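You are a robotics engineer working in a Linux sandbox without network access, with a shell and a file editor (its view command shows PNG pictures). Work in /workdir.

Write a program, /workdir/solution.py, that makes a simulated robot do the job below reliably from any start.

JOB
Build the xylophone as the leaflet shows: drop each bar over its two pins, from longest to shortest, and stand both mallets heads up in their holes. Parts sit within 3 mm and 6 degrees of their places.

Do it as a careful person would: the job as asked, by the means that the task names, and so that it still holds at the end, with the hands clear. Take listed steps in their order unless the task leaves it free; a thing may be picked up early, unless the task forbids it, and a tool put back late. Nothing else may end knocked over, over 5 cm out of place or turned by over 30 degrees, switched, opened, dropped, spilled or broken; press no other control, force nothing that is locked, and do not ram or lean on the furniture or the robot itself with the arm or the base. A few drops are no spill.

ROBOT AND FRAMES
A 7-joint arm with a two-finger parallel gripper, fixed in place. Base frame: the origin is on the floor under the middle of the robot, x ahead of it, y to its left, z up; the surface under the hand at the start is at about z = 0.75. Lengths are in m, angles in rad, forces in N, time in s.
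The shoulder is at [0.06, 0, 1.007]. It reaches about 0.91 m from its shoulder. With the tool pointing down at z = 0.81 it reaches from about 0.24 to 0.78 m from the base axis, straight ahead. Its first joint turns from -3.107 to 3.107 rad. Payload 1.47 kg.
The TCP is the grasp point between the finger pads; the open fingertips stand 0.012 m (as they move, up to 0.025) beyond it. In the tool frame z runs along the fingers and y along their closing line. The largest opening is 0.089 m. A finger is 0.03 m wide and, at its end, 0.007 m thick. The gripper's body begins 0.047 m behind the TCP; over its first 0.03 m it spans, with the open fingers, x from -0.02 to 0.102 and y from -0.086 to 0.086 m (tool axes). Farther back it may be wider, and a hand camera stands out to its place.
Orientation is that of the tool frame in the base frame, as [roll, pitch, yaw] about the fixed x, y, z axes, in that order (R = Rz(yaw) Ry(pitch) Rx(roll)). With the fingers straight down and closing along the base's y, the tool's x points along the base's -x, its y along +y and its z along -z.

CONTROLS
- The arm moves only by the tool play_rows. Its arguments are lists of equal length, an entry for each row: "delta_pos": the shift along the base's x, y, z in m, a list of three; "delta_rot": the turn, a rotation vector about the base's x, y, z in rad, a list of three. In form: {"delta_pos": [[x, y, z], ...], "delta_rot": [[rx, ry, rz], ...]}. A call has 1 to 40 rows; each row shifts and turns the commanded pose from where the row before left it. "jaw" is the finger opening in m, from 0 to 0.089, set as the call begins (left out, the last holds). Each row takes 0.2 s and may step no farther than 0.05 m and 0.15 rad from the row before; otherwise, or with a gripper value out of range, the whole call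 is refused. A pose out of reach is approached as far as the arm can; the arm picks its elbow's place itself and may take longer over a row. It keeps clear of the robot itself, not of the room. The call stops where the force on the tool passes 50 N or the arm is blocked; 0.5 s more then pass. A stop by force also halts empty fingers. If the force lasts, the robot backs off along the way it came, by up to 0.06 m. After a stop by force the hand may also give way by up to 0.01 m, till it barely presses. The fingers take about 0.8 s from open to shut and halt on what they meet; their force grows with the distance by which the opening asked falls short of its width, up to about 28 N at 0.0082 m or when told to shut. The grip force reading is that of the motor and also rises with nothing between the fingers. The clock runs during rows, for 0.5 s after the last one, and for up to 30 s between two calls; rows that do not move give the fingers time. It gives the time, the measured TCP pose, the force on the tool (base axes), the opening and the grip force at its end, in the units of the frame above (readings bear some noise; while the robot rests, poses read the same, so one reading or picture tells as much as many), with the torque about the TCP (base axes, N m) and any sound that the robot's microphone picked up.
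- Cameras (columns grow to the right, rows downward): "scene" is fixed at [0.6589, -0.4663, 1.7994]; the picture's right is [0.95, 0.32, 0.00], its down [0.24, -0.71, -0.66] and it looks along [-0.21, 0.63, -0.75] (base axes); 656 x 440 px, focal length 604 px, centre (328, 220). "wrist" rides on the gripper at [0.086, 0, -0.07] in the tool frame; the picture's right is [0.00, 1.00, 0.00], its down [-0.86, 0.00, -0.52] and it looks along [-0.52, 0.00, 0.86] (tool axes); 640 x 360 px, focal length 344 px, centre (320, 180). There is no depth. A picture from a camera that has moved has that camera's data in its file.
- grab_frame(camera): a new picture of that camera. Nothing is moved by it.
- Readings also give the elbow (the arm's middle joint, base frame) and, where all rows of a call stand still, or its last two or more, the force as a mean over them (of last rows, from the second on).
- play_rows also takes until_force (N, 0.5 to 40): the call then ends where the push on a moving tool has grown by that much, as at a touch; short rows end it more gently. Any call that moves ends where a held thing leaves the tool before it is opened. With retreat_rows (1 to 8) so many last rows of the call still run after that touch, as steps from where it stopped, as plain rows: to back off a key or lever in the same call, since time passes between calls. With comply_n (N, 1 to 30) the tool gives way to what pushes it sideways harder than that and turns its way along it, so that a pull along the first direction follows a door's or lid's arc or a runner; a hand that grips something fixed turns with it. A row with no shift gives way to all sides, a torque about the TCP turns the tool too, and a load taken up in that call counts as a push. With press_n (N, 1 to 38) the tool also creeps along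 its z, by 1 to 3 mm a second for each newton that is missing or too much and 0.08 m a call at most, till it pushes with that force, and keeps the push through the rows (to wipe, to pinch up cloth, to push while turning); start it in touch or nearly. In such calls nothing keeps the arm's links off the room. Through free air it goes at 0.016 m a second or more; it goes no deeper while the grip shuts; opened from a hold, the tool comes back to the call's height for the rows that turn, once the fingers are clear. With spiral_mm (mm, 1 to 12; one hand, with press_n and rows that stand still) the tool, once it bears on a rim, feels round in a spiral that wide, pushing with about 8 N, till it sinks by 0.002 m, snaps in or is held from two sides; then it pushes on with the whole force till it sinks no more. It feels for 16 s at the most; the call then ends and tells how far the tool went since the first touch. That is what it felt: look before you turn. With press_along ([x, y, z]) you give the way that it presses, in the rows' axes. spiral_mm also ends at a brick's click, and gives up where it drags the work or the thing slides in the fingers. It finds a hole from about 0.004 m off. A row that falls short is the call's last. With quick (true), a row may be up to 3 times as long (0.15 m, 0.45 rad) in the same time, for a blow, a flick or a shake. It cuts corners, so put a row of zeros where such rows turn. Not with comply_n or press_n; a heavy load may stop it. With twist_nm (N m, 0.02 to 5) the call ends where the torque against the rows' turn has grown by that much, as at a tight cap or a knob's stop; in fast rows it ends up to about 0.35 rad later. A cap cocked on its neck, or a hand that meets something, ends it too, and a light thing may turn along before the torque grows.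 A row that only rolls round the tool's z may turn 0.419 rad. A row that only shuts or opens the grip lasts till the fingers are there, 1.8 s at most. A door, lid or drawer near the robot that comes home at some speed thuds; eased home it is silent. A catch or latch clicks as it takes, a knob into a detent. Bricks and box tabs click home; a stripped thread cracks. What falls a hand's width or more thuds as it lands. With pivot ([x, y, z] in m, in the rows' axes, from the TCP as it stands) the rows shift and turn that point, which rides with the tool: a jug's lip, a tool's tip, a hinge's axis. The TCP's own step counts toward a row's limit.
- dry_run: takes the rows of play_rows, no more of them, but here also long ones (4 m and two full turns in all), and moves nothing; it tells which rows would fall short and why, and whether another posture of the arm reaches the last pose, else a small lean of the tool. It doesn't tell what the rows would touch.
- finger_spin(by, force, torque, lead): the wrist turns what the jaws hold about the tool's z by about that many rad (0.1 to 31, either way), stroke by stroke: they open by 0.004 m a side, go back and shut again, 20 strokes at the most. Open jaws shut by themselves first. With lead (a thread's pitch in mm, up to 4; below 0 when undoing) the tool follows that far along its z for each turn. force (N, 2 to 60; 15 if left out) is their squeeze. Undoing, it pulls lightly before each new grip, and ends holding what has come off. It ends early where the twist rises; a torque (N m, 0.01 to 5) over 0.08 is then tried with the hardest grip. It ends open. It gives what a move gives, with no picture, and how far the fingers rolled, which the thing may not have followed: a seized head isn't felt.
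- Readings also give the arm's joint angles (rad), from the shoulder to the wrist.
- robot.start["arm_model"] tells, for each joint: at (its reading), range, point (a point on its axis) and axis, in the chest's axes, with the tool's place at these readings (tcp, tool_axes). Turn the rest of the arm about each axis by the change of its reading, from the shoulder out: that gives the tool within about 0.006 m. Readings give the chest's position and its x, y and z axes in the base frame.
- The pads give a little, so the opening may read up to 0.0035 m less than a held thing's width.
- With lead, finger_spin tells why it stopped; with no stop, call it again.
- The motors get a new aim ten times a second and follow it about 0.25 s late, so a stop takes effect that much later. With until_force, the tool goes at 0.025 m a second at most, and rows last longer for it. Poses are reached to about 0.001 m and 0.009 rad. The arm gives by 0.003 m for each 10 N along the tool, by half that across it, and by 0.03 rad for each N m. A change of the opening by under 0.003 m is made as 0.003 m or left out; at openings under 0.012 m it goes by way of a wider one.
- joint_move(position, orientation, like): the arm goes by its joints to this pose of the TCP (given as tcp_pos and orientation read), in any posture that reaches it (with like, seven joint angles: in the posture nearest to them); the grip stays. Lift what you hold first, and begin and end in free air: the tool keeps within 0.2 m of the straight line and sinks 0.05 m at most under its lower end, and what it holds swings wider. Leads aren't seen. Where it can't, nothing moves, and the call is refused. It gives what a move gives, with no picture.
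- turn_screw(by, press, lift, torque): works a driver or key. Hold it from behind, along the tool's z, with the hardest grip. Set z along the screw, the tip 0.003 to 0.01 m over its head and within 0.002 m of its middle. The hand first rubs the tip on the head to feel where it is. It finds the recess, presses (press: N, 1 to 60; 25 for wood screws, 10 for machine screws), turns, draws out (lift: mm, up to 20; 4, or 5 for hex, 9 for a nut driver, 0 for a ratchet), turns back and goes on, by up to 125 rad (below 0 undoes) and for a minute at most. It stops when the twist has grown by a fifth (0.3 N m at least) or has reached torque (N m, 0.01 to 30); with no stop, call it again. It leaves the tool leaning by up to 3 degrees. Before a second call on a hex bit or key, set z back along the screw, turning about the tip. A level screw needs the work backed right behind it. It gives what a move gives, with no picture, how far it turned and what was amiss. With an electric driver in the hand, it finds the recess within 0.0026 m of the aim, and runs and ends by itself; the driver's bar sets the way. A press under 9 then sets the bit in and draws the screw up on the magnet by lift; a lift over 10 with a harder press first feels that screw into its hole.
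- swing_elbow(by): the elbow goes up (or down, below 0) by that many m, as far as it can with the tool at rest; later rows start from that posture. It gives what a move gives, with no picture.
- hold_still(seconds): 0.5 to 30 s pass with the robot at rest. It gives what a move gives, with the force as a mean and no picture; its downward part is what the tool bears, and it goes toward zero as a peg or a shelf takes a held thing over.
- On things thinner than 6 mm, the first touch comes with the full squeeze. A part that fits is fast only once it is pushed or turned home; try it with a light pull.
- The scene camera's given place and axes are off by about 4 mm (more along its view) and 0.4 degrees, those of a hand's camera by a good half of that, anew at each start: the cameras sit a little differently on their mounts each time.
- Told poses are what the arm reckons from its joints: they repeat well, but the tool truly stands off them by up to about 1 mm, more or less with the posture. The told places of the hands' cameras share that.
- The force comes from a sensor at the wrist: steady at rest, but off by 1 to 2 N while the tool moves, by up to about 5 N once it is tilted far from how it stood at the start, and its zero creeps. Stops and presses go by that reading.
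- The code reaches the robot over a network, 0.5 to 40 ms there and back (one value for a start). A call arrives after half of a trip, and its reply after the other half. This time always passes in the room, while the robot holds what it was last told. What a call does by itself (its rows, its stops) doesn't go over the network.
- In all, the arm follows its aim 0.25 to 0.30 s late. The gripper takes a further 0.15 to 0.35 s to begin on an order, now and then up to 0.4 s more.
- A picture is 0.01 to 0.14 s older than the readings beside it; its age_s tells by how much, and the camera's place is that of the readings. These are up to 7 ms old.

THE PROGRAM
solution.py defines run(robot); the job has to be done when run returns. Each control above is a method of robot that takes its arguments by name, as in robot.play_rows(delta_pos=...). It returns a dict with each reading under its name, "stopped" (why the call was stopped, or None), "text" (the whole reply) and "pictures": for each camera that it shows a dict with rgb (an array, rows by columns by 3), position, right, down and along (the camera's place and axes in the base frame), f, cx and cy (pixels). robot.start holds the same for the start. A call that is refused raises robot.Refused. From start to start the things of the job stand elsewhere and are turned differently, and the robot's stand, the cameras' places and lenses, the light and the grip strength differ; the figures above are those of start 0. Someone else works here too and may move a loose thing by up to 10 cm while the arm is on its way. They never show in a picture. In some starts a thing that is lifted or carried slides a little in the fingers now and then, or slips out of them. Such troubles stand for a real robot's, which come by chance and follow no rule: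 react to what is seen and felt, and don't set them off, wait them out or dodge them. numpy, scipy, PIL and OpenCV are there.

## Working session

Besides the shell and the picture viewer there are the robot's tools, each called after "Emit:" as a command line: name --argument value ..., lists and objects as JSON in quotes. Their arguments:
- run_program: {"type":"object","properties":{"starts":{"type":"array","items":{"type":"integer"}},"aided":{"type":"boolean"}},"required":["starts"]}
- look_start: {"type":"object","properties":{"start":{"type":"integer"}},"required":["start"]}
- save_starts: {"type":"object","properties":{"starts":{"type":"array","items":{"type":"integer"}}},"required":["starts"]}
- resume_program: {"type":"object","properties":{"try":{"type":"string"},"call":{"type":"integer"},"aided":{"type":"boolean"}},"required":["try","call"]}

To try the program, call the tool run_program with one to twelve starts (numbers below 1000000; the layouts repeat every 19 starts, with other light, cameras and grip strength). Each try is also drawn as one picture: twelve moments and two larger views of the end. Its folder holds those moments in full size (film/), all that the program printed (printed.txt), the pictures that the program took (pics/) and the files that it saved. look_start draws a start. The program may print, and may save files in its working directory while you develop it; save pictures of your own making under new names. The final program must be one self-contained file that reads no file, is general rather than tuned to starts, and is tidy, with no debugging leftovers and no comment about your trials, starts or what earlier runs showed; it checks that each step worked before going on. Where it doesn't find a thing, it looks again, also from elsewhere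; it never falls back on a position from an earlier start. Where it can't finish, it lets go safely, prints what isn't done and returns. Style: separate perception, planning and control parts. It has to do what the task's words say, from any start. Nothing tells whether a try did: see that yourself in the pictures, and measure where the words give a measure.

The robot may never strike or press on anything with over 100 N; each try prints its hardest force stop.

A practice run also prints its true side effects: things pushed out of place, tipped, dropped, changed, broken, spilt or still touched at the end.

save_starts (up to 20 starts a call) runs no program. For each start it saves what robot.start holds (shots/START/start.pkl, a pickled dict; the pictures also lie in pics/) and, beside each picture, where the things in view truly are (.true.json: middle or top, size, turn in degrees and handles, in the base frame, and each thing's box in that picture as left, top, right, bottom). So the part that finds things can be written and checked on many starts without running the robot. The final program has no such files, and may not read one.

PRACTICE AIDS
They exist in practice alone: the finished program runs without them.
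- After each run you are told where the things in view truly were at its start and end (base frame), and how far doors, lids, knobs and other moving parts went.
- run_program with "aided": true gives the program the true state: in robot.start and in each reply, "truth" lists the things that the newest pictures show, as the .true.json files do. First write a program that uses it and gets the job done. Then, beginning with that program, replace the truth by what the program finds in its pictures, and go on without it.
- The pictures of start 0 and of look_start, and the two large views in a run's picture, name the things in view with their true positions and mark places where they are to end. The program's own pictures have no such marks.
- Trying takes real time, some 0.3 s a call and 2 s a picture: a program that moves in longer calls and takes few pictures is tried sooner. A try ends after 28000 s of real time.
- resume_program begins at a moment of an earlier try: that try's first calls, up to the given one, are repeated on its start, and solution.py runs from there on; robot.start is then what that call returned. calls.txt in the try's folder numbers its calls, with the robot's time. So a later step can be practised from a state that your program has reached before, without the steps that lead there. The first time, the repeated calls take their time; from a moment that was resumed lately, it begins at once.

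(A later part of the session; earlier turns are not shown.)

```bash
cd /workdir; cat src/b_see.py
```

```text
# =============================================================================
# Perception
# =============================================================================

class View:
    """A picture, its camera's pose, and the solids that are known to be in the way."""

    def __init__(self, picture, screens=(), mount_error=Pose()):
        self.image = np.asarray(picture["rgb"], np.float32)
        axes = np.column_stack([picture["right"], picture["down"], picture["along"]])
        self.told = Pose(Rotation.from_matrix(axes).as_matrix(), picture["position"])
        self.camera = self.told @ mount_error
        self.focal = picture["f"]
        self.centre = np.array([picture["cx"], picture["cy"]]) - 0.5
        self.screens = list(screens)

    def project(self, points):
        seen = self.camera.local(points)
        return self.centre + self.focal * seen[..., :2] / np.maximum(seen[..., 2:], 1e-3)

    def ray(self, pixel):
        return unit(self.camera.R @ np.r_[(pixel - self.centre) / self.focal, 1.0])

    def at_height(self, point, z):
        """The point at height z that looks the same as this one."""
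        way = point - self.camera.t
        return self.camera.t + way * (z - self.camera.t[2]) / way[..., 2:]

    def shows(self, points, screens=(), border=3):
        pixels = self.project(points)
        shown = ((pixels > border) & (pixels < np.array(self.image.shape[1::-1]) - 1 - border)).all(-1)
        for box in itertools.chain(self.screens, screens):
            shown[shown] = ~box.hides(self.camera.t, points[shown])
        return shown

    def colours(self, pixels):
        grid = pixels.reshape(len(pixels), -1, 2).astype(np.float32)
        colours = cv2.remap(self.image, grid, None, cv2.INTER_LINEAR, borderMode=cv2.BORDER_REPLICATE)
        return colours.reshape(*pixels.shape[:-1], 3)


class TopView:
    """A picture redrawn from above, as if all in it lay at one height."""

    def __init__(self, view, z, cell, centre, radius):
        self.z, self.cell = z, cell
        self.corner = np.asarray(centre[:2]) - radius
        rows, columns = np.indices((int(2 * radius / cell),) * 2)
        points = self.point(np.stack([columns, rows], -1))
        self.image = view.colours(view.project(points))
        self.valid = view.shows(points, border=0)

    def point(self, cells):
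        places = self.corner + self.cell * np.asarray(cells)
        return np.concatenate([places, np.full_like(places[..., :1], self.z)], -1)

    def peaks(self, score, apart, count):
        """The (column, row) of the highest peaks that lie at least so far apart."""
        score, found = score.copy(), []
        while len(found) < count and score.max() > 0:
            found.append(cv2.minMaxLoc(score)[3])
            cv2.circle(score, found[-1], int(apart / self.cell), 0, -1)
        return found

    def match(self, terms, size, turns, apart, count, full_circle=True):
        """The best (score, pose) of a pattern, which is given as (map, region, weight) terms.

        A region tells from x and y in the pattern's axes what belongs to it; the score is
        the weighted sum of the maps' means over their regions.
        """
        span = self.cell * np.arange(-int(size / self.cell), int(size / self.cell) + 1)
        east, north = np.meshgrid(span, span)
        maps = {id(values): values for values, _, _ in terms}
        best, best_yaw = np.zeros((2,) + self.valid.shape, np.float32)
        for yaw in np.arange(turns) * (2 * np.pi if full_circle else np.pi) / turns:
            x, y = east * np.cos(yaw) + north * np.sin(yaw), north * np.cos(yaw) - east * np.sin(yaw)
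            kernels = dict.fromkeys(maps, 0)
            for values, region, weight in terms:
                inside = region(x, y)
                kernels[id(values)] += weight * inside / max(1, inside.sum())
            score = sum(cv2.filter2D(maps[key], -1, np.float32(kernels[key])) for key in maps)
            best_yaw[score > best] = yaw
            best = np.maximum(best, score)
        return [(best[row, column], Pose(turn(best_yaw[row, column] * Z), self.point((column, row))))
                for column, row in self.peaks(best, apart, count)]

    def masked(self, values, unseen=0.0):
        return np.where(self.valid, values, unseen).astype(np.float32)

    def lightness(self):
        light = np.log(self.image[..., :2].mean(-1) + 30)
        return self.masked(light, np.median(light))


def hue_and_saturation(colours):
    hsv = cv2.cvtColor(np.float32(colours).reshape(-1, 1, 3) / 255, cv2.COLOR_RGB2HSV)
    hsv = hsv.reshape(np.shape(colours))
    return hsv[..., 0], hsv[..., 1]


def hue_gap(hue, other):
    return np.abs((hue - other + 180) % 360 - 180)


def ramp(values, low, high):
    return np.clip((values - low) / (high - low), 0, 1)


def warmth(colours):
    return (colours[..., 0] - colours[..., 2]) / (colours.sum(-1) + 30)


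def triangulate(views, points):
    """Where the sight lines through the points meet, and by how much they miss it."""
    across = [np.eye(3) - np.outer(way, way)
              for way in (unit(point - view.camera.t) for view, point in zip(views, points))]
    meeting = np.linalg.solve(sum(across), sum(a @ view.camera.t for a, view in zip(across, views)))
    return meeting, max(np.linalg.norm(a @ (meeting - view.camera.t)) for a, view in zip(across, views))


# ---- fitting a model's outline to the edges in pictures ----

EdgeMatch = namedtuple("EdgeMatch", "point normal miss found part")
EDGE_CONTRAST = 5.0        # grey levels a pixel
EDGE_NOISE = 1.5           # pixels; it allows for errors that neighbouring samples share


def match_edges(view, model, pose, reach):
    """For each visible outline sample, how many pixels off the nearest clear edge lies."""
    edges = model.edges(pose.local(view.camera.t))
    shown = view.shows(pose.place(edges.point), [box.at(pose) for box in model.screens])
    local, along, brighter, part = (column[shown] for column in edges)
    if not shown.any():
        return EdgeMatch(local, np.zeros((0, 2)), np.zeros(0), np.zeros(0, bool), part)
    pixels = view.project(pose.place(local))
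    run = unit(view.project(pose.place(local + 1e-4 * along)) - pixels)
    normal = run[:, ::-1] * (1, -1)
    sign = np.sign(((view.project(pose.place(local + 1e-4 * brighter)) - pixels) * normal).sum(1))

    steps = np.arange(-reach - 1, reach + 1.1, 0.5)
    line = pixels[:, None] + steps[:, None] * normal[:, None]
    profile = np.mean([view.colours(line + k * run[:, None]) for k in (-1, 0, 1)], axis=0)
    slope = profile[:, 2:] - profile[:, :-2]
    strength = np.linalg.norm(slope, axis=2) / np.sqrt(3)
    strength[slope[..., 0] * sign[:, None] < 0] = 0
    before, here, after = strength[:, :-2], strength[:, 1:-1], strength[:, 2:]
    peak = (here > before) & (here >= after) & (here > EDGE_CONTRAST)
    merit = peak * np.sqrt(here) * np.exp(-(steps[2:-2] / reach) ** 2)
    best = np.arange(len(pixels)), merit.argmax(1)
    fine = 0.25 * (after[best] - before[best]) / np.maximum(2 * here[best] - before[best] - after[best], 1e-6)
    return EdgeMatch(local, normal, steps[2:-2][best[1]] + np.clip(fine, -0.25, 0.25), peak[best], part)


def edge_equations(view, model, pose, reach):
    """Weighted linear equations for a step of the pose (6 unknowns) and of the camera (6 more)."""
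    match = match_edges(view, model, pose, reach)
    seen = view.camera.local(pose.place(match.point))
    pull = view.focal / seen[:, 2:] * np.c_[match.normal, -(match.normal * seen[:, :2]).sum(1) / seen[:, 2]]
    pull_local = pull @ view.camera.R.T @ pose.R
    rows = np.c_[pull_local, np.cross(match.point, pull_local), -pull, -np.cross(seen, pull), match.miss]
    weight = match.found / np.sqrt(1 + (match.miss / (0.3 * reach)) ** 2) / EDGE_NOISE
    return rows * weight[:, None]


def fit_pose(model, pose, views, spread, reaches=(6, 4, 3, 2, 2), anchor=None):
    """The pose whose outline fits the views; it is drawn to the anchor within `spread`."""
    anchor, prior = anchor or pose, np.diag(1 / np.asarray(spread))
    for reach in reaches:
        rows = np.vstack([edge_equations(view, model, pose, reach) for view in views])
        step = np.linalg.lstsq(np.vstack([rows[:, :6], prior]),
                               np.r_[rows[:, 12], prior @ pose.offset(anchor)], rcond=None)[0]
        pose = pose.nudged(step)
    return pose


def support(model, pose, views, tolerance=1.0):
    """For each part in view, and for "all", the share of its outline that lies on an edge."""
    matches = [match_edges(view, model, pose, 2) for view in views]
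    good = np.concatenate([match.found & (np.abs(match.miss) < tolerance) for match in matches])
    part = np.concatenate([match.part for match in matches])
    shares = {name: good[part == name].mean() for name in set(part) if (part == name).sum() >= 6}
    return {**shares, "all": good.sum() / max(len(good), 30)}


# ---- the frame ----

ON_TABLE = (0.02, 0.02, 0.0006, 0.002, 0.002, 0.1)


def level(pose):
    """The same place and heading, flat on the table."""
    return Pose(turn(heading(pose.R[:, 0]) * Z), (pose.t[0], pose.t[1], TABLE_Z))


def frame_guesses(view, centre, radius, seated):
    """Poses at which warm wood and grey felt lie as in the frame, the best first."""
    top = TopView(view, TABLE_Z + FRAME.BLOCK[3], 0.003, centre, radius)
    wood = top.masked(ramp(warmth(top.image), 0.04, 0.16) * (hue_gap(hue_and_saturation(top.image)[0], 38) < 24), 0.4)
    pins = [FRAME.seat(bar).t[0] for bar in seated]

    def off_rail(x, y):
        return np.abs(y) - np.interp(x, (-0.2, 0.2), [FRAME.rail(1, end)[1] for end in (-0.2, 0.2)])

    def bare(x):
        return (x > FRAME.PLATE[1]) & (x < FRAME.BLOCK[0]) & (x > max(pins, default=-1) + 0.016)

    def on(x, y, part, margin=0.0):
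        return (x > part[0] - margin) & (x < part[1] + margin) & (np.abs(y) < part[2] + margin)

    def socket(x, y):
        return np.hypot(x - FRAME.SOCKET_X, np.abs(y) - FRAME.SOCKET_Y) < FRAME.SOCKET_RADIUS

    def around(x, y):
        body = on(x, y, FRAME.BLOCK, 0.004) | on(x, y, FRAME.PLATE, 0.004) | (np.abs(x) < 0.19) & (off_rail(x, y) < 0.01)
        return (np.abs(x) < 0.22) & (np.abs(y) < 0.09) & ~body

    def felt(x, y):
        return bare(x) & (np.abs(off_rail(x, y)) < 0.004)

    light = top.lightness()
    terms = [(wood, lambda x, y: bare(x) & (off_rail(x, y) < -0.008), 1.0),
             (wood, lambda x, y: on(x, y, FRAME.BLOCK), 0.4),
             (wood, felt, -0.7), (wood, around, -0.7),
             (light, lambda x, y: on(x, y, FRAME.BLOCK), 1.6), (light, socket, -1.0),
             (light, lambda x, y: on(x, y, FRAME.PLATE), 0.6),
             (light, felt, -0.6), (light, around, -0.6)]
    return [level(pose) for _, pose in top.match(terms, 0.24, 120, 0.02, 6)]


def fit_frame(guess, views, reaches=(8, 6, 4, 3, 2, 2)):
    return fit_pose(FRAME, guess, views, ON_TABLE, reaches, anchor=level(guess))


def calibrate_mount(frame, views):
    """The frame's pose and the wrist camera's error on its mount, from views of the frame."""
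    mount_error = Pose()
    prior = np.diag(1 / np.r_[ON_TABLE, [0.002] * 3, [0.004] * 3])
    for reach in (8, 6, 4, 3, 2, 2, 2):
        rows = np.vstack([edge_equations(view, FRAME, frame, reach) for view in views])
        wanted = np.r_[frame.offset(level(frame)), mount_error.offset(Pose())]
        step = np.linalg.lstsq(np.vstack([rows[:, :12], prior]), np.r_[rows[:, 12], prior @ wanted], rcond=None)[0]
        frame, mount_error = frame.nudged(step[:6]), mount_error.nudged(step[6:])
        for view in views:
            view.camera = view.told @ mount_error
    return frame, mount_error


# ---- bars ----

LYING_Z = TABLE_Z + 0.024       # about the height of things that lie on their boards
LOOSE = (0.01, 0.01, 0.01, 0.5, 0.3, 0.3)


def bar_guesses(view, bar, centre, radius):
    """Poses of strips with this bar's colour and size, the best first; for far views."""
    top = TopView(view, LYING_Z, 0.004, centre, radius)
    slack = 14 if hue_gap(bar.hue, 35) < 15 else 26      # orange and yellow are close to wood
    like = top.masked(ramp(hue_gap(hue_and_saturation(top.image)[0], bar.hue), slack, slack / 3)
                      * ramp(np.ptp(top.image, axis=-1), 15, 90))

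    def within(x, y, margin):
        return (np.abs(x) < bar.length / 2 + margin) & (np.abs(y) < bar.WIDTH / 2 + margin)

    terms = [(like, lambda x, y: within(x, y, -0.002), 1.0),
             (like, lambda x, y: within(x, y, 0.03) & ~within(x, y, 0.012), -1.5)]
    return [pose for score, pose in top.match(terms, 0.115, 24, 0.07, 3, full_circle=False) if score > 0.12]


def find_holes(view, centre, radius):
    """Small spots that differ from a plain surround: their places and that surround's colours."""
    top = TopView(view, LYING_Z, 0.001, centre, radius)
    smooth = cv2.GaussianBlur(top.image, None, 1.2)
    ring = np.array([np.roll(smooth, (round(7 * np.sin(a)), round(7 * np.cos(a))), (0, 1))
                     for a in np.arange(8) * np.pi / 4])
    surround = ring.mean(0)
    contrast = np.linalg.norm(smooth - surround, axis=-1)
    unevenness = np.linalg.norm(ring - surround, axis=-1).max(0)
    score = top.masked((contrast - unevenness - 8) / (np.linalg.norm(surround, axis=-1) + 40) - 0.05)
    holes = []
    for column, row in top.peaks(score * (hue_and_saturation(surround)[1] > 0.06), 0.008, 40):
        rows, columns = np.mgrid[row - 5:row + 6, column - 5:column + 6].clip(0, len(score) - 1)
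        weight = np.linalg.norm(smooth[rows, columns] - surround[row, column], axis=-1)
        weight = ramp(weight / weight.max(), 0.35, 0.6)
        middle = np.average(columns, weights=weight), np.average(rows, weights=weight)
        holes.append((top.point(middle), surround[row, column]))
    return holes


def hole_pairs(view, holes, bar):
    """The pairs of holes that may be this bar's, the likeliest first."""
    mine = [point for point, colour in holes if hue_gap(hue_and_saturation(colour)[0], bar.hue) < 22]
    pairs = []
    for first, second in itertools.combinations(mine, 2):
        stretch = np.linalg.norm(second - first) / (2 * bar.node)
        if not 0.75 < stretch < 1.45:
            continue
        line = first + np.r_[-0.22, np.linspace(0.15, 0.85, 9), 1.22][:, None] * (second - first)
        line = line[view.shows(line)]
        hue = hue_and_saturation(view.colours(view.project(line)))[0] if len(line) > 5 else np.full(1, np.nan)
        gaps = np.sort(hue_gap(hue, bar.hue))
        if gaps[-3:][0] < 22:
            pairs.append((gaps.mean() / 10 + abs(stretch - 1) / 0.15, np.array([first, second])))
    return [pair for _, pair in sorted(pairs, key=lambda scored: scored[0])[:3]]


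def pose_from_holes(pair):
    return Pose(axes_along(pair[1] - pair[0]), pair.mean(0))


def fit_bar(bar, guess, views):
    """The bar's pose and how well it fits; of the guess, only the line of the holes counts."""
    rolled = [guess.nudged(np.r_[0, 0, 0, roll, 0, 0]) for roll in np.radians(np.arange(-54, 55, 6))]
    rolled.sort(key=lambda pose: -support(bar, pose, views, 1.6)["all"])
    fits = [fit_pose(bar, pose, views, LOOSE, (3, 3, 2, 2)) for pose in [guess] + rolled[:2]]
    return max(((pose, support(bar, pose, views)["all"]) for pose in fits), key=lambda fit: fit[1])


def bar_from_two_views(bar, views, holes):
    """The bar's pose, or None unless both views show it at the same place and in its true size."""
    best, best_support = None, 0.55
    for first, second in itertools.product(*(hole_pairs(v, h, bar) for v, h in zip(views, holes))):
        if (first[1] - first[0]) @ (second[1] - second[0]) < 0:
            second = second[::-1]
        points, misses = zip(*(triangulate(views, seen) for seen in zip(first, second)))
        if max(misses) < 0.0015 and abs(np.linalg.norm(points[1] - points[0]) - 2 * bar.node) < 0.003:
            pose, share = fit_bar(bar, pose_from_holes(np.array(points)), views)
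            if share > best_support:
                best, best_support = pose, share
    return best


# ---- mallets ----

ROUND = (0.01, 0.01, 0.01, 1e-4, 0.3, 0.3)


def mallet_guesses(view, centre, radius, cell):
    """Poses of pale sticks with a dark ball at one end, the best first."""
    top = TopView(view, LYING_Z, cell, centre, radius)
    light = top.lightness()
    hue, saturation = hue_and_saturation(top.image)
    wood = top.masked((hue_gap(hue, 42) < 22) * ramp(saturation, 0.08, 0.2) * ramp(saturation, 0.75, 0.6)
                      * ramp(top.image[..., 0], 70, 120))
    black = top.masked(ramp(top.image.max(-1), 150, 60) * ramp(warmth(top.image), 0.09, 0.03))
    middle = MALLET.LENGTH / 2

    def beside(x, y, side, near, far):
        return (x < middle - 0.004) & (x > middle - MALLET.SHAFT) & (side * y >= near) & (side * y < far)

    def head(x, y):
        return np.hypot(x - middle - MALLET.HEAD[0], y) < 0.009

    def shaft(x, y):
        return beside(x, y, 1, -0.0035, 0.0035)

    def past_tip(x, y):
        return (np.abs(x - middle - 0.009) < 0.005) & (np.abs(y) < 0.004)

    terms = [(light, shaft, 1.6), (light, head, -0.4), (light, past_tip, -0.2),
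             (wood, shaft, 0.6), (wood, head, -0.3), (black, head, 0.6), (black, shaft, -0.6)]
    for side in (-1, 1):
        flank = lambda x, y, side=side: beside(x, y, side, 0.008, 0.016)
        terms += [(light, flank, -0.5), (wood, flank, -0.2)]
    return [pose.nudged(np.r_[middle, 0, 0, 0, 0, 0])
            for score, pose in top.match(terms, 0.105, 120, 0.025, 6) if score > 0.9]


def mallet_fits(pose, views):
    shares = support(MALLET, pose, views, 1.3)
    return shares.get("shaft", 0) > 0.6 and shares.get("head", 0) > 0.3 and shares.get("tip", 0) > 0.3


def mallets_in(view, centre, radius):
    """The mallets that a near view shows; their heights are rough."""
    fits = [fit_pose(MALLET, guess, [view], (0.01, 0.01, 0.003, 1e-4, 0.04, 0.3), (7, 5, 4, 3, 2, 2))
            for guess in mallet_guesses(view, centre, radius, 0.002)]
    return [pose for pose in fits if mallet_fits(pose, [view])]


def mallet_from_two_views(views, sightings):
    """A mallet's pose, or None unless both views show it at the same place."""
    for pair in itertools.product(*sightings):
        (tip, head), misses = zip(*(triangulate(views, [pose.place(point) for pose in pair])
                                    for point in (0 * X, MALLET.HEAD)))
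        if max(misses) < 0.003 and abs(np.linalg.norm(tip - head) + MALLET.HEAD[0]) < 0.008:
            pose = fit_pose(MALLET, Pose(axes_along(tip - head), tip), views, ROUND, (4, 3, 2, 2))
            if mallet_fits(pose, views):
                return pose
    return None


# ---- what the hand holds, and what lies near where it is expected ----

def search_pose(model, expected, views, steps, spread):
    """Fits from the best few of the poses that the steps lead to; gives the pose and its support."""
    def merit(pose, tolerance):
        shares = support(model, pose, views, tolerance)
        return np.mean(list(shares.values()))

    starts = sorted((expected.nudged(step) for step in steps), key=lambda pose: -merit(pose, 2.0))
    fits = [fit_pose(model, pose, views, spread, (6, 4, 3, 2, 2)) for pose in starts[:6]]
    best = max(fits, key=lambda pose: merit(pose, 0.8))
    return best, support(model, best, views)


def pad_slides(pivot, along, across, tilts):
    """The steps by which a thing may have slid and swung between the pads."""
    for x, z, pitch in itertools.product(along, across, tilts):
        yield np.r_[np.array([x, 0, z]) + pivot - turn(pitch * Y) @ pivot, 0, pitch, 0]


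def held_bar(bar, expected, view, tool):
    """The pose of the bar between the fingers, or None."""
    def sure(shares):
        return shares.get("hole", 0) > 0.55 and shares.get("side", 0) > 0.55

    spread = (0.004, 0.002, 0.002, 0.01, 0.06, 0.03)
    pose = fit_pose(bar, expected, [view], spread, (8, 6, 4, 3, 2, 2))
    if sure(support(bar, pose, [view])):
        return pose
    steps = pad_slides(expected.local(tool.place(0.02 * Z)), np.arange(-0.024, 0.025, 0.002),
                       (-0.005, -0.0025, 0, 0.0025), np.arange(-0.36, 0.37, 0.06))
    pose, shares = search_pose(bar, expected, [view], steps, spread)
    return pose if sure(shares) else None


def held_mallet(expected, view, tool):
    """The pose of the mallet between the fingers, or None."""
    def sure(shares):
        return shares.get("tip", 0) > 0.5 and shares.get("shaft", 0) > 0.5

    pose = fit_pose(MALLET, expected, [view], (0.002, 0.002, 0.001, 1e-4, 0.012, 0.02), (5, 4, 3, 2, 2))
    if sure(support(MALLET, pose, [view])):
        return pose
    steps = pad_slides(expected.local(tool.place(0.012 * Z)), np.arange(-0.02, 0.021, 0.0015),
                       (0,), np.arange(-0.4, 0.41, 0.05))
    pose, shares = search_pose(MALLET, expected, [view], steps, (0.005, 0.002, 0.005, 1e-4, 0.06, 0.02))
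    return pose if sure(shares) else None


def with_tip_at_height(mallet, view, z):
    """The held mallet's pose once a touch has told the height of its tip."""
    scale = (z - view.camera.t[2]) / (mallet.t[2] - view.camera.t[2])
    tip = view.camera.t + scale * (mallet.t - view.camera.t)
    return Pose(mallet.R, tip)


def bar_is_seated(bar, frame, view):
    seat = frame @ FRAME.seat(bar)
    pose = fit_pose(bar, seat, [view], (0.003, 0.003, 0.003, 0.02, 0.05, 0.05), (5, 4, 3, 2, 2))
    offset = seat.offset(pose)
    return (support(bar, pose, [view]).get("side", 0) > 0.5 and np.linalg.norm(offset[:3]) < 0.0028
            and np.linalg.norm(offset[3:]) < 0.06)


def mallet_stands(socket, frame, view):
    stand = frame @ FRAME.stand(socket)
    pose = fit_pose(MALLET, stand, [view], (0.004, 0.001, 0.001, 1e-4, 0.03, 0.03), (12, 8, 5, 3, 2, 2))
    offset = stand.offset(pose)
    shares = support(MALLET, pose, [view], 1.3)
    return (shares.get("shaft", 0) > 0.45 and shares.get("head", 0) > 0.3
            and np.linalg.norm(offset[:3]) < 0.003 and np.linalg.norm(offset[3:]) < 0.09)


def clear_places(view, frame, near):
    """Level poses on bare table with room for a bar and the fingers, the nearest first."""
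    top = TopView(view, TABLE_Z, 0.004, near, 0.3)
    image = cv2.GaussianBlur(top.image, None, 0.8)
    tint = image / (image.sum(-1, keepdims=True) + 1)
    grey = top.valid & (hue_and_saturation(image)[1] < 0.25) & (image.max(-1) > 50)
    if not grey.any():
        return []
    outline = cv2.morphologyEx(top.lightness(), cv2.MORPH_GRADIENT, np.ones((3, 3))) > 0.22
    busy = top.masked(outline | (np.abs(tint - np.median(tint[grey], axis=0)).sum(-1) > 0.07), 1.0)
    points = top.point(np.stack(np.indices(busy.shape)[::-1], -1))
    radius = np.linalg.norm(points[..., :2], axis=-1)
    busy[(radius < 0.33) | (radius > 0.75) | (np.linalg.norm(points - frame.t, axis=-1) > 0.45)] = 1
    nearness = top.masked(1 - np.linalg.norm(points[..., :2] - near[:2], axis=-1))
    terms = [(nearness, lambda x, y: np.hypot(x, y) < 0.01, 1.0),
             (busy, lambda x, y: (np.abs(x) < 0.1) & (np.abs(y) < 0.04), -12.0)]
    return [pose for score, pose in top.match(terms, 0.11, 12, 0.05, 4, full_circle=False) if score > 0.55]
```

```bash
cd /workdir; cat src/c_plan.py src/d_ctl.py
```

```text
# =============================================================================
# Planning
# =============================================================================

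class Reach:
    """The arm's kinematics: which poses it reaches, and by which way."""

    STRETCH = 0.638         # from the shoulder to the wrist, a little short of a straight arm
    INNER = 0.62            # swings from place to place stay within this radius

    def __init__(self, start):
        model = start["arm_model"]
        self.at, self.range = np.array(model["at"]), np.array(model["range"])
        chest = Pose(np.transpose(start["chest axes"]), start["chest position"])
        self.points, self.axes = chest.place(model["point"]), unit(np.array(model["axis"]) @ chest.R.T)
        self.home = tool_pose(start)
        self.shoulder = self.points[0]

    def forward(self, joints):
        """The tool's pose, and a point and the direction of each joint's axis."""
        moved, points, axes = Pose(), [], []
        for point, axis, R in zip(self.points, self.axes, turn(self.axes * (joints - self.at)[:, None])):
            points.append(moved.place(point))
            axes.append(moved.R @ axis)
            moved = moved @ Pose(R, point - R @ point)
        return moved @ self.home, np.array(points), np.array(axes)

    def bearing(self, point):
        return heading(point - self.shoulder)

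    def radius(self, point):
        return np.linalg.norm((point - self.shoulder)[:2])

    def joints(self, tool):
        """The joint angles for a pose with the elbow upright, or None if it is out of reach."""
        bearing, free = self.bearing(tool.t), [0, 1, 3, 4, 5, 6]
        joints = np.array([bearing, 0.3, 0, 1.7, 0, 1.1, wrap(bearing - tool_angles(tool.R)[0])])
        for _ in range(25):
            pose, points, axes = self.forward(joints)
            error = np.r_[tool.t - pose.t, 0.3 * turn_vector(tool.R @ pose.R.T)]
            if np.linalg.norm(error) < 5e-4:
                joints[6] = wrap(joints[6])
                inside = np.all((joints > self.range[:, 0] + 0.1)[:6] & (joints < self.range[:, 1] - 0.1)[:6])
                easy = np.linalg.norm(points[5] - points[1]) < self.STRETCH and abs(joints[4]) < 2.0
                return joints if inside and easy else None
            jacobian = np.c_[np.cross(axes, pose.t - points), 0.3 * axes][free].T
            step = jacobian.T @ np.linalg.solve(jacobian @ jacobian.T + 1e-4 * np.eye(6), error)
            joints[free] += step / max(1, np.abs(step).max() / 0.5)
        return None

    def strain(self, *tools):
        """A cost for the posture at these poses: the last joint near its end, the wrist straight."""
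        cost = 0.0
        for tool in tools:
            joints = self.joints(tool)
            if joints is None:
                return np.inf
            cost = max(cost, 0.1 * abs(joints[6]) + 3 * ramp(abs(joints[6]), 2.4, 3.1) + 2 * ramp(joints[5], 0.35, 0.1))
        return cost

    def drawn_in(self, tool, by):
        return tool.shifted(-by * unit((tool.t - self.shoulder) * (1, 1, 0)))

    def raised(self, tool, z):
        """The pose lifted to at least z, and drawn in as far as the arm needs."""
        lifted = tool.shifted(max(0.0, z - tool.t[2]) * Z)
        for by in np.arange(0, 0.25, 0.015):
            if self.radius(lifted.t) - by < 0.5 or self.joints(self.drawn_in(lifted, by)) is not None:
                break
        return self.drawn_in(lifted, by)

    def route(self, start, start_joints, goal, z):
        """Poses from start to goal: up to z, round the base without overturning the wrist, down."""
        ends = [self.raised(pose, z) for pose in (start, goal)]
        corners = [self.drawn_in(pose, max(0.0, self.radius(pose.t) - self.INNER)) for pose in ends]
        first, last = (np.r_[self.bearing(pose.t), self.radius(pose.t), pose.t[2], tool_angles(pose.R)]
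                       for pose in corners)
        goal_joints = self.joints(goal)
        goal_twist = wrap(last[0] - last[3]) if goal_joints is None else goal_joints[6]
        yaw = first[3] + last[0] - first[0] - (goal_twist - start_joints[6])
        last[3] = yaw + wrap(last[3] - yaw)
        change = np.abs(last - first)
        if change[0] + change[3:].sum() < 0.6:
            return [ends[0], ends[1], goal]
        count = 1 + int(max((self.INNER * change[0] + change[1] + change[2]) / 0.04, change[3:].sum() / 0.13))
        swing = [Pose(tool_axes(*angles), (self.shoulder[0] + radius * np.cos(bearing),
                                           self.shoulder[1] + radius * np.sin(bearing), height))
                 for bearing, radius, height, *angles in np.linspace(first, last, count + 1)]
        return [ends[0]] + swing + [ends[1], goal]

    def best(self, options):
        """Of (cost, poses to reach, plan) options, the plan with the least cost and strain."""
        best, least = None, np.inf
        for cost, tools, plan in sorted(options, key=lambda option: option[0]):
            if cost >= least:
                break
            total = cost + self.strain(*tools)
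            if total < least:
                best, least = plan, total
        return best


def tool_pose(reading):
    return Pose(Rotation.from_euler("xyz", reading["orientation"]).as_matrix(), reading["tcp_pos"])


def looking_at(target, yaw, pitch, distance, aside=0.0):
    """The tool pose from which the wrist camera sees the target at that distance."""
    axes = tool_axes(yaw, pitch)
    return Pose(axes, target - axes @ Hand.CAMERA.place((aside, -0.05 * distance, distance)))


def look_pose(reach, target, distance, aside=0.0, lowest=0.0):
    """A reachable pose that looks down on the target, with the TCP no lower than `lowest`."""
    for pitch in (0.35, 0.5, 0.65, 0.8, 0.95, 0.1, -0.15):
        for farther in np.arange(0, 0.3, 0.02):
            tool = looking_at(target, reach.bearing(target), pitch, distance + farther, aside)
            if tool.t[2] >= lowest:
                break
        if reach.joints(tool) is not None:
            return tool
    return None


def hand_points(jaw):
    """Points on the fingers, and on the rest of the hand."""
    return (np.vstack([box.points(0.008) for box in Hand.fingers(jaw)]),
            np.vstack([box.points(0.02) for box in Hand.BODY]))


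def clearance(points, obstacles):
    return min([box.distance(points).min() for box in obstacles] + [0.1])


def near(obstacles, point, within):
    return [box for box in obstacles if box.distance(point) < within]


Grasp = namedtuple("Grasp", "tool jaw")
APPROACH = 0.04


def backed_off(tool, by=APPROACH):
    return tool.shifted(-by * tool.R[:, 2])


def grasp_options(candidates, obstacles, tried):
    """Turns (cost, grasp) candidates into options; tight or tried ones cost more."""
    points = {}
    for cost, grasp in candidates:
        if grasp.jaw not in points:
            points[grasp.jaw] = hand_points(grasp.jaw)
        fingers, body = (grasp.tool.place(part) for part in points[grasp.jaw])
        room = clearance(fingers, near(obstacles, grasp.tool.t, 0.07))
        body_room = min(clearance(body, obstacles), body[:, 2].min() - LYING_Z - 0.012)
        if room > -0.001 and body_room > 0.002:
            again = sum(np.linalg.norm(grasp.tool.t - old.t) < 0.009 for old in tried)
            yield (cost + 4 * ramp(room, 0.003, -0.001) + 2 * ramp(body_room, 0.015, 0.002) + 2 * again,
                   (grasp.tool, backed_off(grasp.tool)), grasp)


def sunk(axes, point, floor, jaw, depth, normal):
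    """The tool over a point, its fingertips `depth` past it but above the floor; and the depth left."""
    tips = np.array([(x, y, Hand.tip(jaw)) for x in (-0.015, 0.015)
                     for y in (-jaw / 2 - Hand.FINGER_THICKNESS, jaw / 2 + Hand.FINGER_THICKNESS)]) @ axes.T
    corners = np.array([(x, 0, Hand.tip(0.0)) for x in (-0.015, 0.015)]) @ axes.T
    way, slope = axes[:, 2], -axes[:, 2] @ normal
    full = (depth + (corners @ normal).min()) / slope
    allowed = min(full, (floor - point[2] - tips[:, 2].min()) / way[2])
    return Pose(axes, point + allowed * way), depth - (full - allowed) * slope


def plan_bar_grasp(reach, bar, pose, obstacles, tried):
    """Across the bar near its middle, square to it unless reach or room forbid that."""
    floor = solids_at(bar, pose)[0].points(1.0)[:, 2].min() + 0.0008
    candidates = []
    for lying in (pose, pose.nudged(np.r_[0, 0, 0, 0, 0, np.pi])):
        roll = np.arcsin(lying.R[2, 1])
        skews = [0.0] + ([-roll * share for share in (0.35, 0.7, 1.0)] if abs(roll) > 0.15 else [-0.15, 0.15])
        for skew, pitch, along, jaw in itertools.product(
                skews, (0, 0.15, 0.3, 0.42, 0.54, 0.66, -0.2), (-0.008, -0.019, -0.03, 0.005, 0.018), (0.040, 0.033)):
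            axes = lying.R @ turn(skew * X) @ tool_axes(0, pitch)
            width = bar.WIDTH * np.cos(skew) + bar.THICKNESS * abs(np.sin(skew))
            jaw += width - bar.WIDTH
            centre = lying.place((along, -bar.THICKNESS / 2 * np.tan(skew), 0))
            tool, depth = sunk(axes, centre, floor, jaw, 0.011, lying.R @ turn(skew * X)[:, 2])
            if depth > 0.004:
                candidates.append((2 * abs(pitch) + 40 * abs(along + 0.008) + 3 * (skew != 0) + 4 * abs(skew)
                                   + 300 * (0.011 - depth) + 0.3 * (jaw < 0.039), Grasp(tool, round(jaw, 4))))
    return reach.best(grasp_options(candidates, near(obstacles, pose.t, 0.25), tried))


def plan_mallet_grasp(reach, pose, obstacles, tried):
    """Mid-shaft with the hand leaning over the head, so that it leans as far the other way at the socket."""
    floor = max(pose.place(MALLET.HEAD)[2] - MALLET.HEAD_RADIUS - 0.003, TABLE_Z + 0.0005)
    lying = Pose(axes_along(pose.R[:, 0]), pose.t)
    candidates = []
    for spin, pitch, from_tip, jaw in itertools.product(
            (0, -0.2, 0.2, -0.4, 0.4), (0.8, 0.7, 0.6, 0.9), (0.1, 0.09, 0.11, 0.08), (0.026, 0.018)):
        spun = lying.nudged(np.r_[0, 0, 0, spin, 0, 0])
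        tool, depth = sunk(spun.R @ tool_axes(0, pitch), lying.place(-(from_tip - 0.015) * X), floor, jaw, 0.015, spun.R[:, 2])
        if depth > 0.004:
            candidates.append((3 * abs(spin) + 4 * abs(pitch - 0.8) + 40 * abs(from_tip - 0.1)
                               + 200 * (0.015 - depth) + 0.3 * (jaw < 0.02), Grasp(tool, jaw)))
    return reach.best(grasp_options(candidates, near(obstacles, pose.t, 0.35), tried))


def plan_bar_place(reach, seat, in_hand, obstacles):
    """Which way round the bar goes down: the seat's pose for it."""
    fingers, body = hand_points(Bar.WIDTH + 0.005)
    options = []
    for goal in (seat, seat.nudged(np.r_[0, 0, 0, 0, 0, np.pi])):
        tool = goal @ in_hand.inverse()
        room = min(clearance(tool.place(fingers), obstacles), clearance(tool.place(body), obstacles) - 0.003)
        options.append((4 * ramp(room, 0.001, -0.003), (tool, tool.shifted(0.06 * Z)), goal))
    return reach.best(options)


def plan_mallet_place(reach, stand, in_hand, obstacles):
    """From which side the hand stands the mallet up: the stand's pose for it.

    The hand stays on the robot's side of the socket, where the room is known to be free.
    """
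    points = np.vstack(hand_points(0.03))
    outward = unit((stand.t - reach.shoulder) * (1, 1, 0))
    options = []
    for spin in np.radians(np.arange(0, 360, 10)):
        goal = stand.nudged(np.r_[0, 0, 0, spin, 0, 0])
        tool = goal @ in_hand.inverse()
        away = backed_off(tool, 0.07)
        sweep = [pose.shifted(up * Z) for pose in (tool, away) for up in (0, 0.04, 0.08, 0.12)]
        room = min(clearance(pose.place(points), obstacles) for pose in sweep)
        leaning_out = -unit(tool.R[:, 2] * (1, 1, 0)) @ outward
        if room > 0.003:
            options.append((3 * ramp(room, 0.02, 0.003) + 5 * ramp(leaning_out, -0.4, 0.6),
                            (tool, away, tool.shifted(0.1 * Z)), goal))
    return reach.best(options)


# =============================================================================
# Control
# =============================================================================

class Setback(Exception):
    """A step didn't work out; it may be tried again."""


class Arm:
    """Moves the tool and takes pictures; keeps track of the commanded pose and of the load."""

    def __init__(self, robot):
        self.robot, self.reading = robot, robot.start
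        self.reach = Reach(robot.start)
        self.aim = self.pose
        self.mount_error = Pose()
        self.load_width = None

    @property
    def pose(self):
        return tool_pose(self.reading)

    @property
    def jaw(self):
        return self.reading["grip_width"]

    def holds(self):
        return self.load_width is not None and self.jaw > 0.5 * self.load_width

    def picture(self, camera="wrist"):
        picture = self.robot.grab_frame(camera=camera)["pictures"][camera]
        if camera != "wrist":
            return View(picture)
        fingers = [box.grown(0.002).at(self.pose) for box in Hand.fingers(self.jaw)]
        return View(picture, fingers, self.mount_error)

    def play(self, poses, step=0.045, **options):
        """Goes through the poses in straight lines; tells whether it got to the last one."""
        rows, before = [], self.aim
        for pose in poses:
            shift, rotation = pose.t - before.t, turn_vector(pose.R @ before.R.T)
            count = int(np.ceil(max(np.linalg.norm(shift) / step, np.linalg.norm(rotation) / 0.14) - 0.01))
            if count:
                rows += [(shift / count, rotation / count)] * count
                before = pose
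        for first in range(0, len(rows), 40):
            shifts, rotations = (np.array(column) for column in zip(*rows[first:first + 40]))
            self.reading = self.robot.play_rows(delta_pos=shifts.tolist(), delta_rot=rotations.tolist(), **options)
            for shift, rotation in zip(shifts, rotations):
                self.aim = Pose(turn(rotation) @ self.aim.R, self.aim.t + shift)
            lag = self.aim.offset(self.pose)
            arrived = not self.reading["stopped"] and np.linalg.norm(lag[:3]) < 0.003 and np.linalg.norm(lag[3:]) < 0.03
            # Each move lands a little off its aim, so the readings only slowly correct the book-keeping.
            self.aim = self.aim.nudged(0.15 * lag) if arrived else self.pose
            if self.load_width is not None and not self.holds():
                self.load_width = None
                raise Setback("it slipped out of the fingers")
            if not arrived:
                return False
        return True

    def move(self, *poses, **options):
        if not self.play(poses, **options):
            raise Setback(f"the arm fell short ({self.reading['stopped'] or 'out of reach'})")

    def travel(self, goal, z, **options):
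        """To the goal by way of height z."""
        self.move(*self.reach.route(self.aim, self.reading["joint angles"], goal, z), **options)
        self.right_elbow()

    def right_elbow(self):
        """Brings back an elbow that has swung far out to the side."""
        joints = self.reach.joints(self.aim)
        if (joints is None or abs(joints[6]) > 2.7 or self.aim.t[2] < SAFE_Z
                or abs(self.reading["joint angles"][2]) < 0.9):
            return
        try:
            self.reading = self.robot.joint_move(position=list(self.reading["tcp_pos"]),
                                                 orientation=list(self.reading["orientation"]), like=joints.tolist())
            self.aim = self.pose
        except self.robot.Refused:
            pass

    def feel(self, *poses, force=3.0, step=0.0015):
        """Goes slowly through the poses; tells whether a touch stopped it."""
        return not self.play(poses, step, until_force=force)

    def rise(self, z):
        self.play([self.reach.raised(self.aim, z)])

    def set_jaw(self, jaw):
        self.reading = self.robot.play_rows(delta_pos=[[0, 0, 0]], delta_rot=[[0, 0, 0]], jaw=jaw)

    def grip(self, width):
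        """Shuts the fingers on a thing of about this width."""
        self.set_jaw(0.0)
        if not 0.6 * width < self.jaw < width + 0.006:
            raise Setback(f"the fingers shut at {self.jaw:.3f} m")
        self.load_width = width

    def release(self, gap):
        self.load_width = None
        self.set_jaw(min(Hand.OPEN, self.jaw + gap))
```

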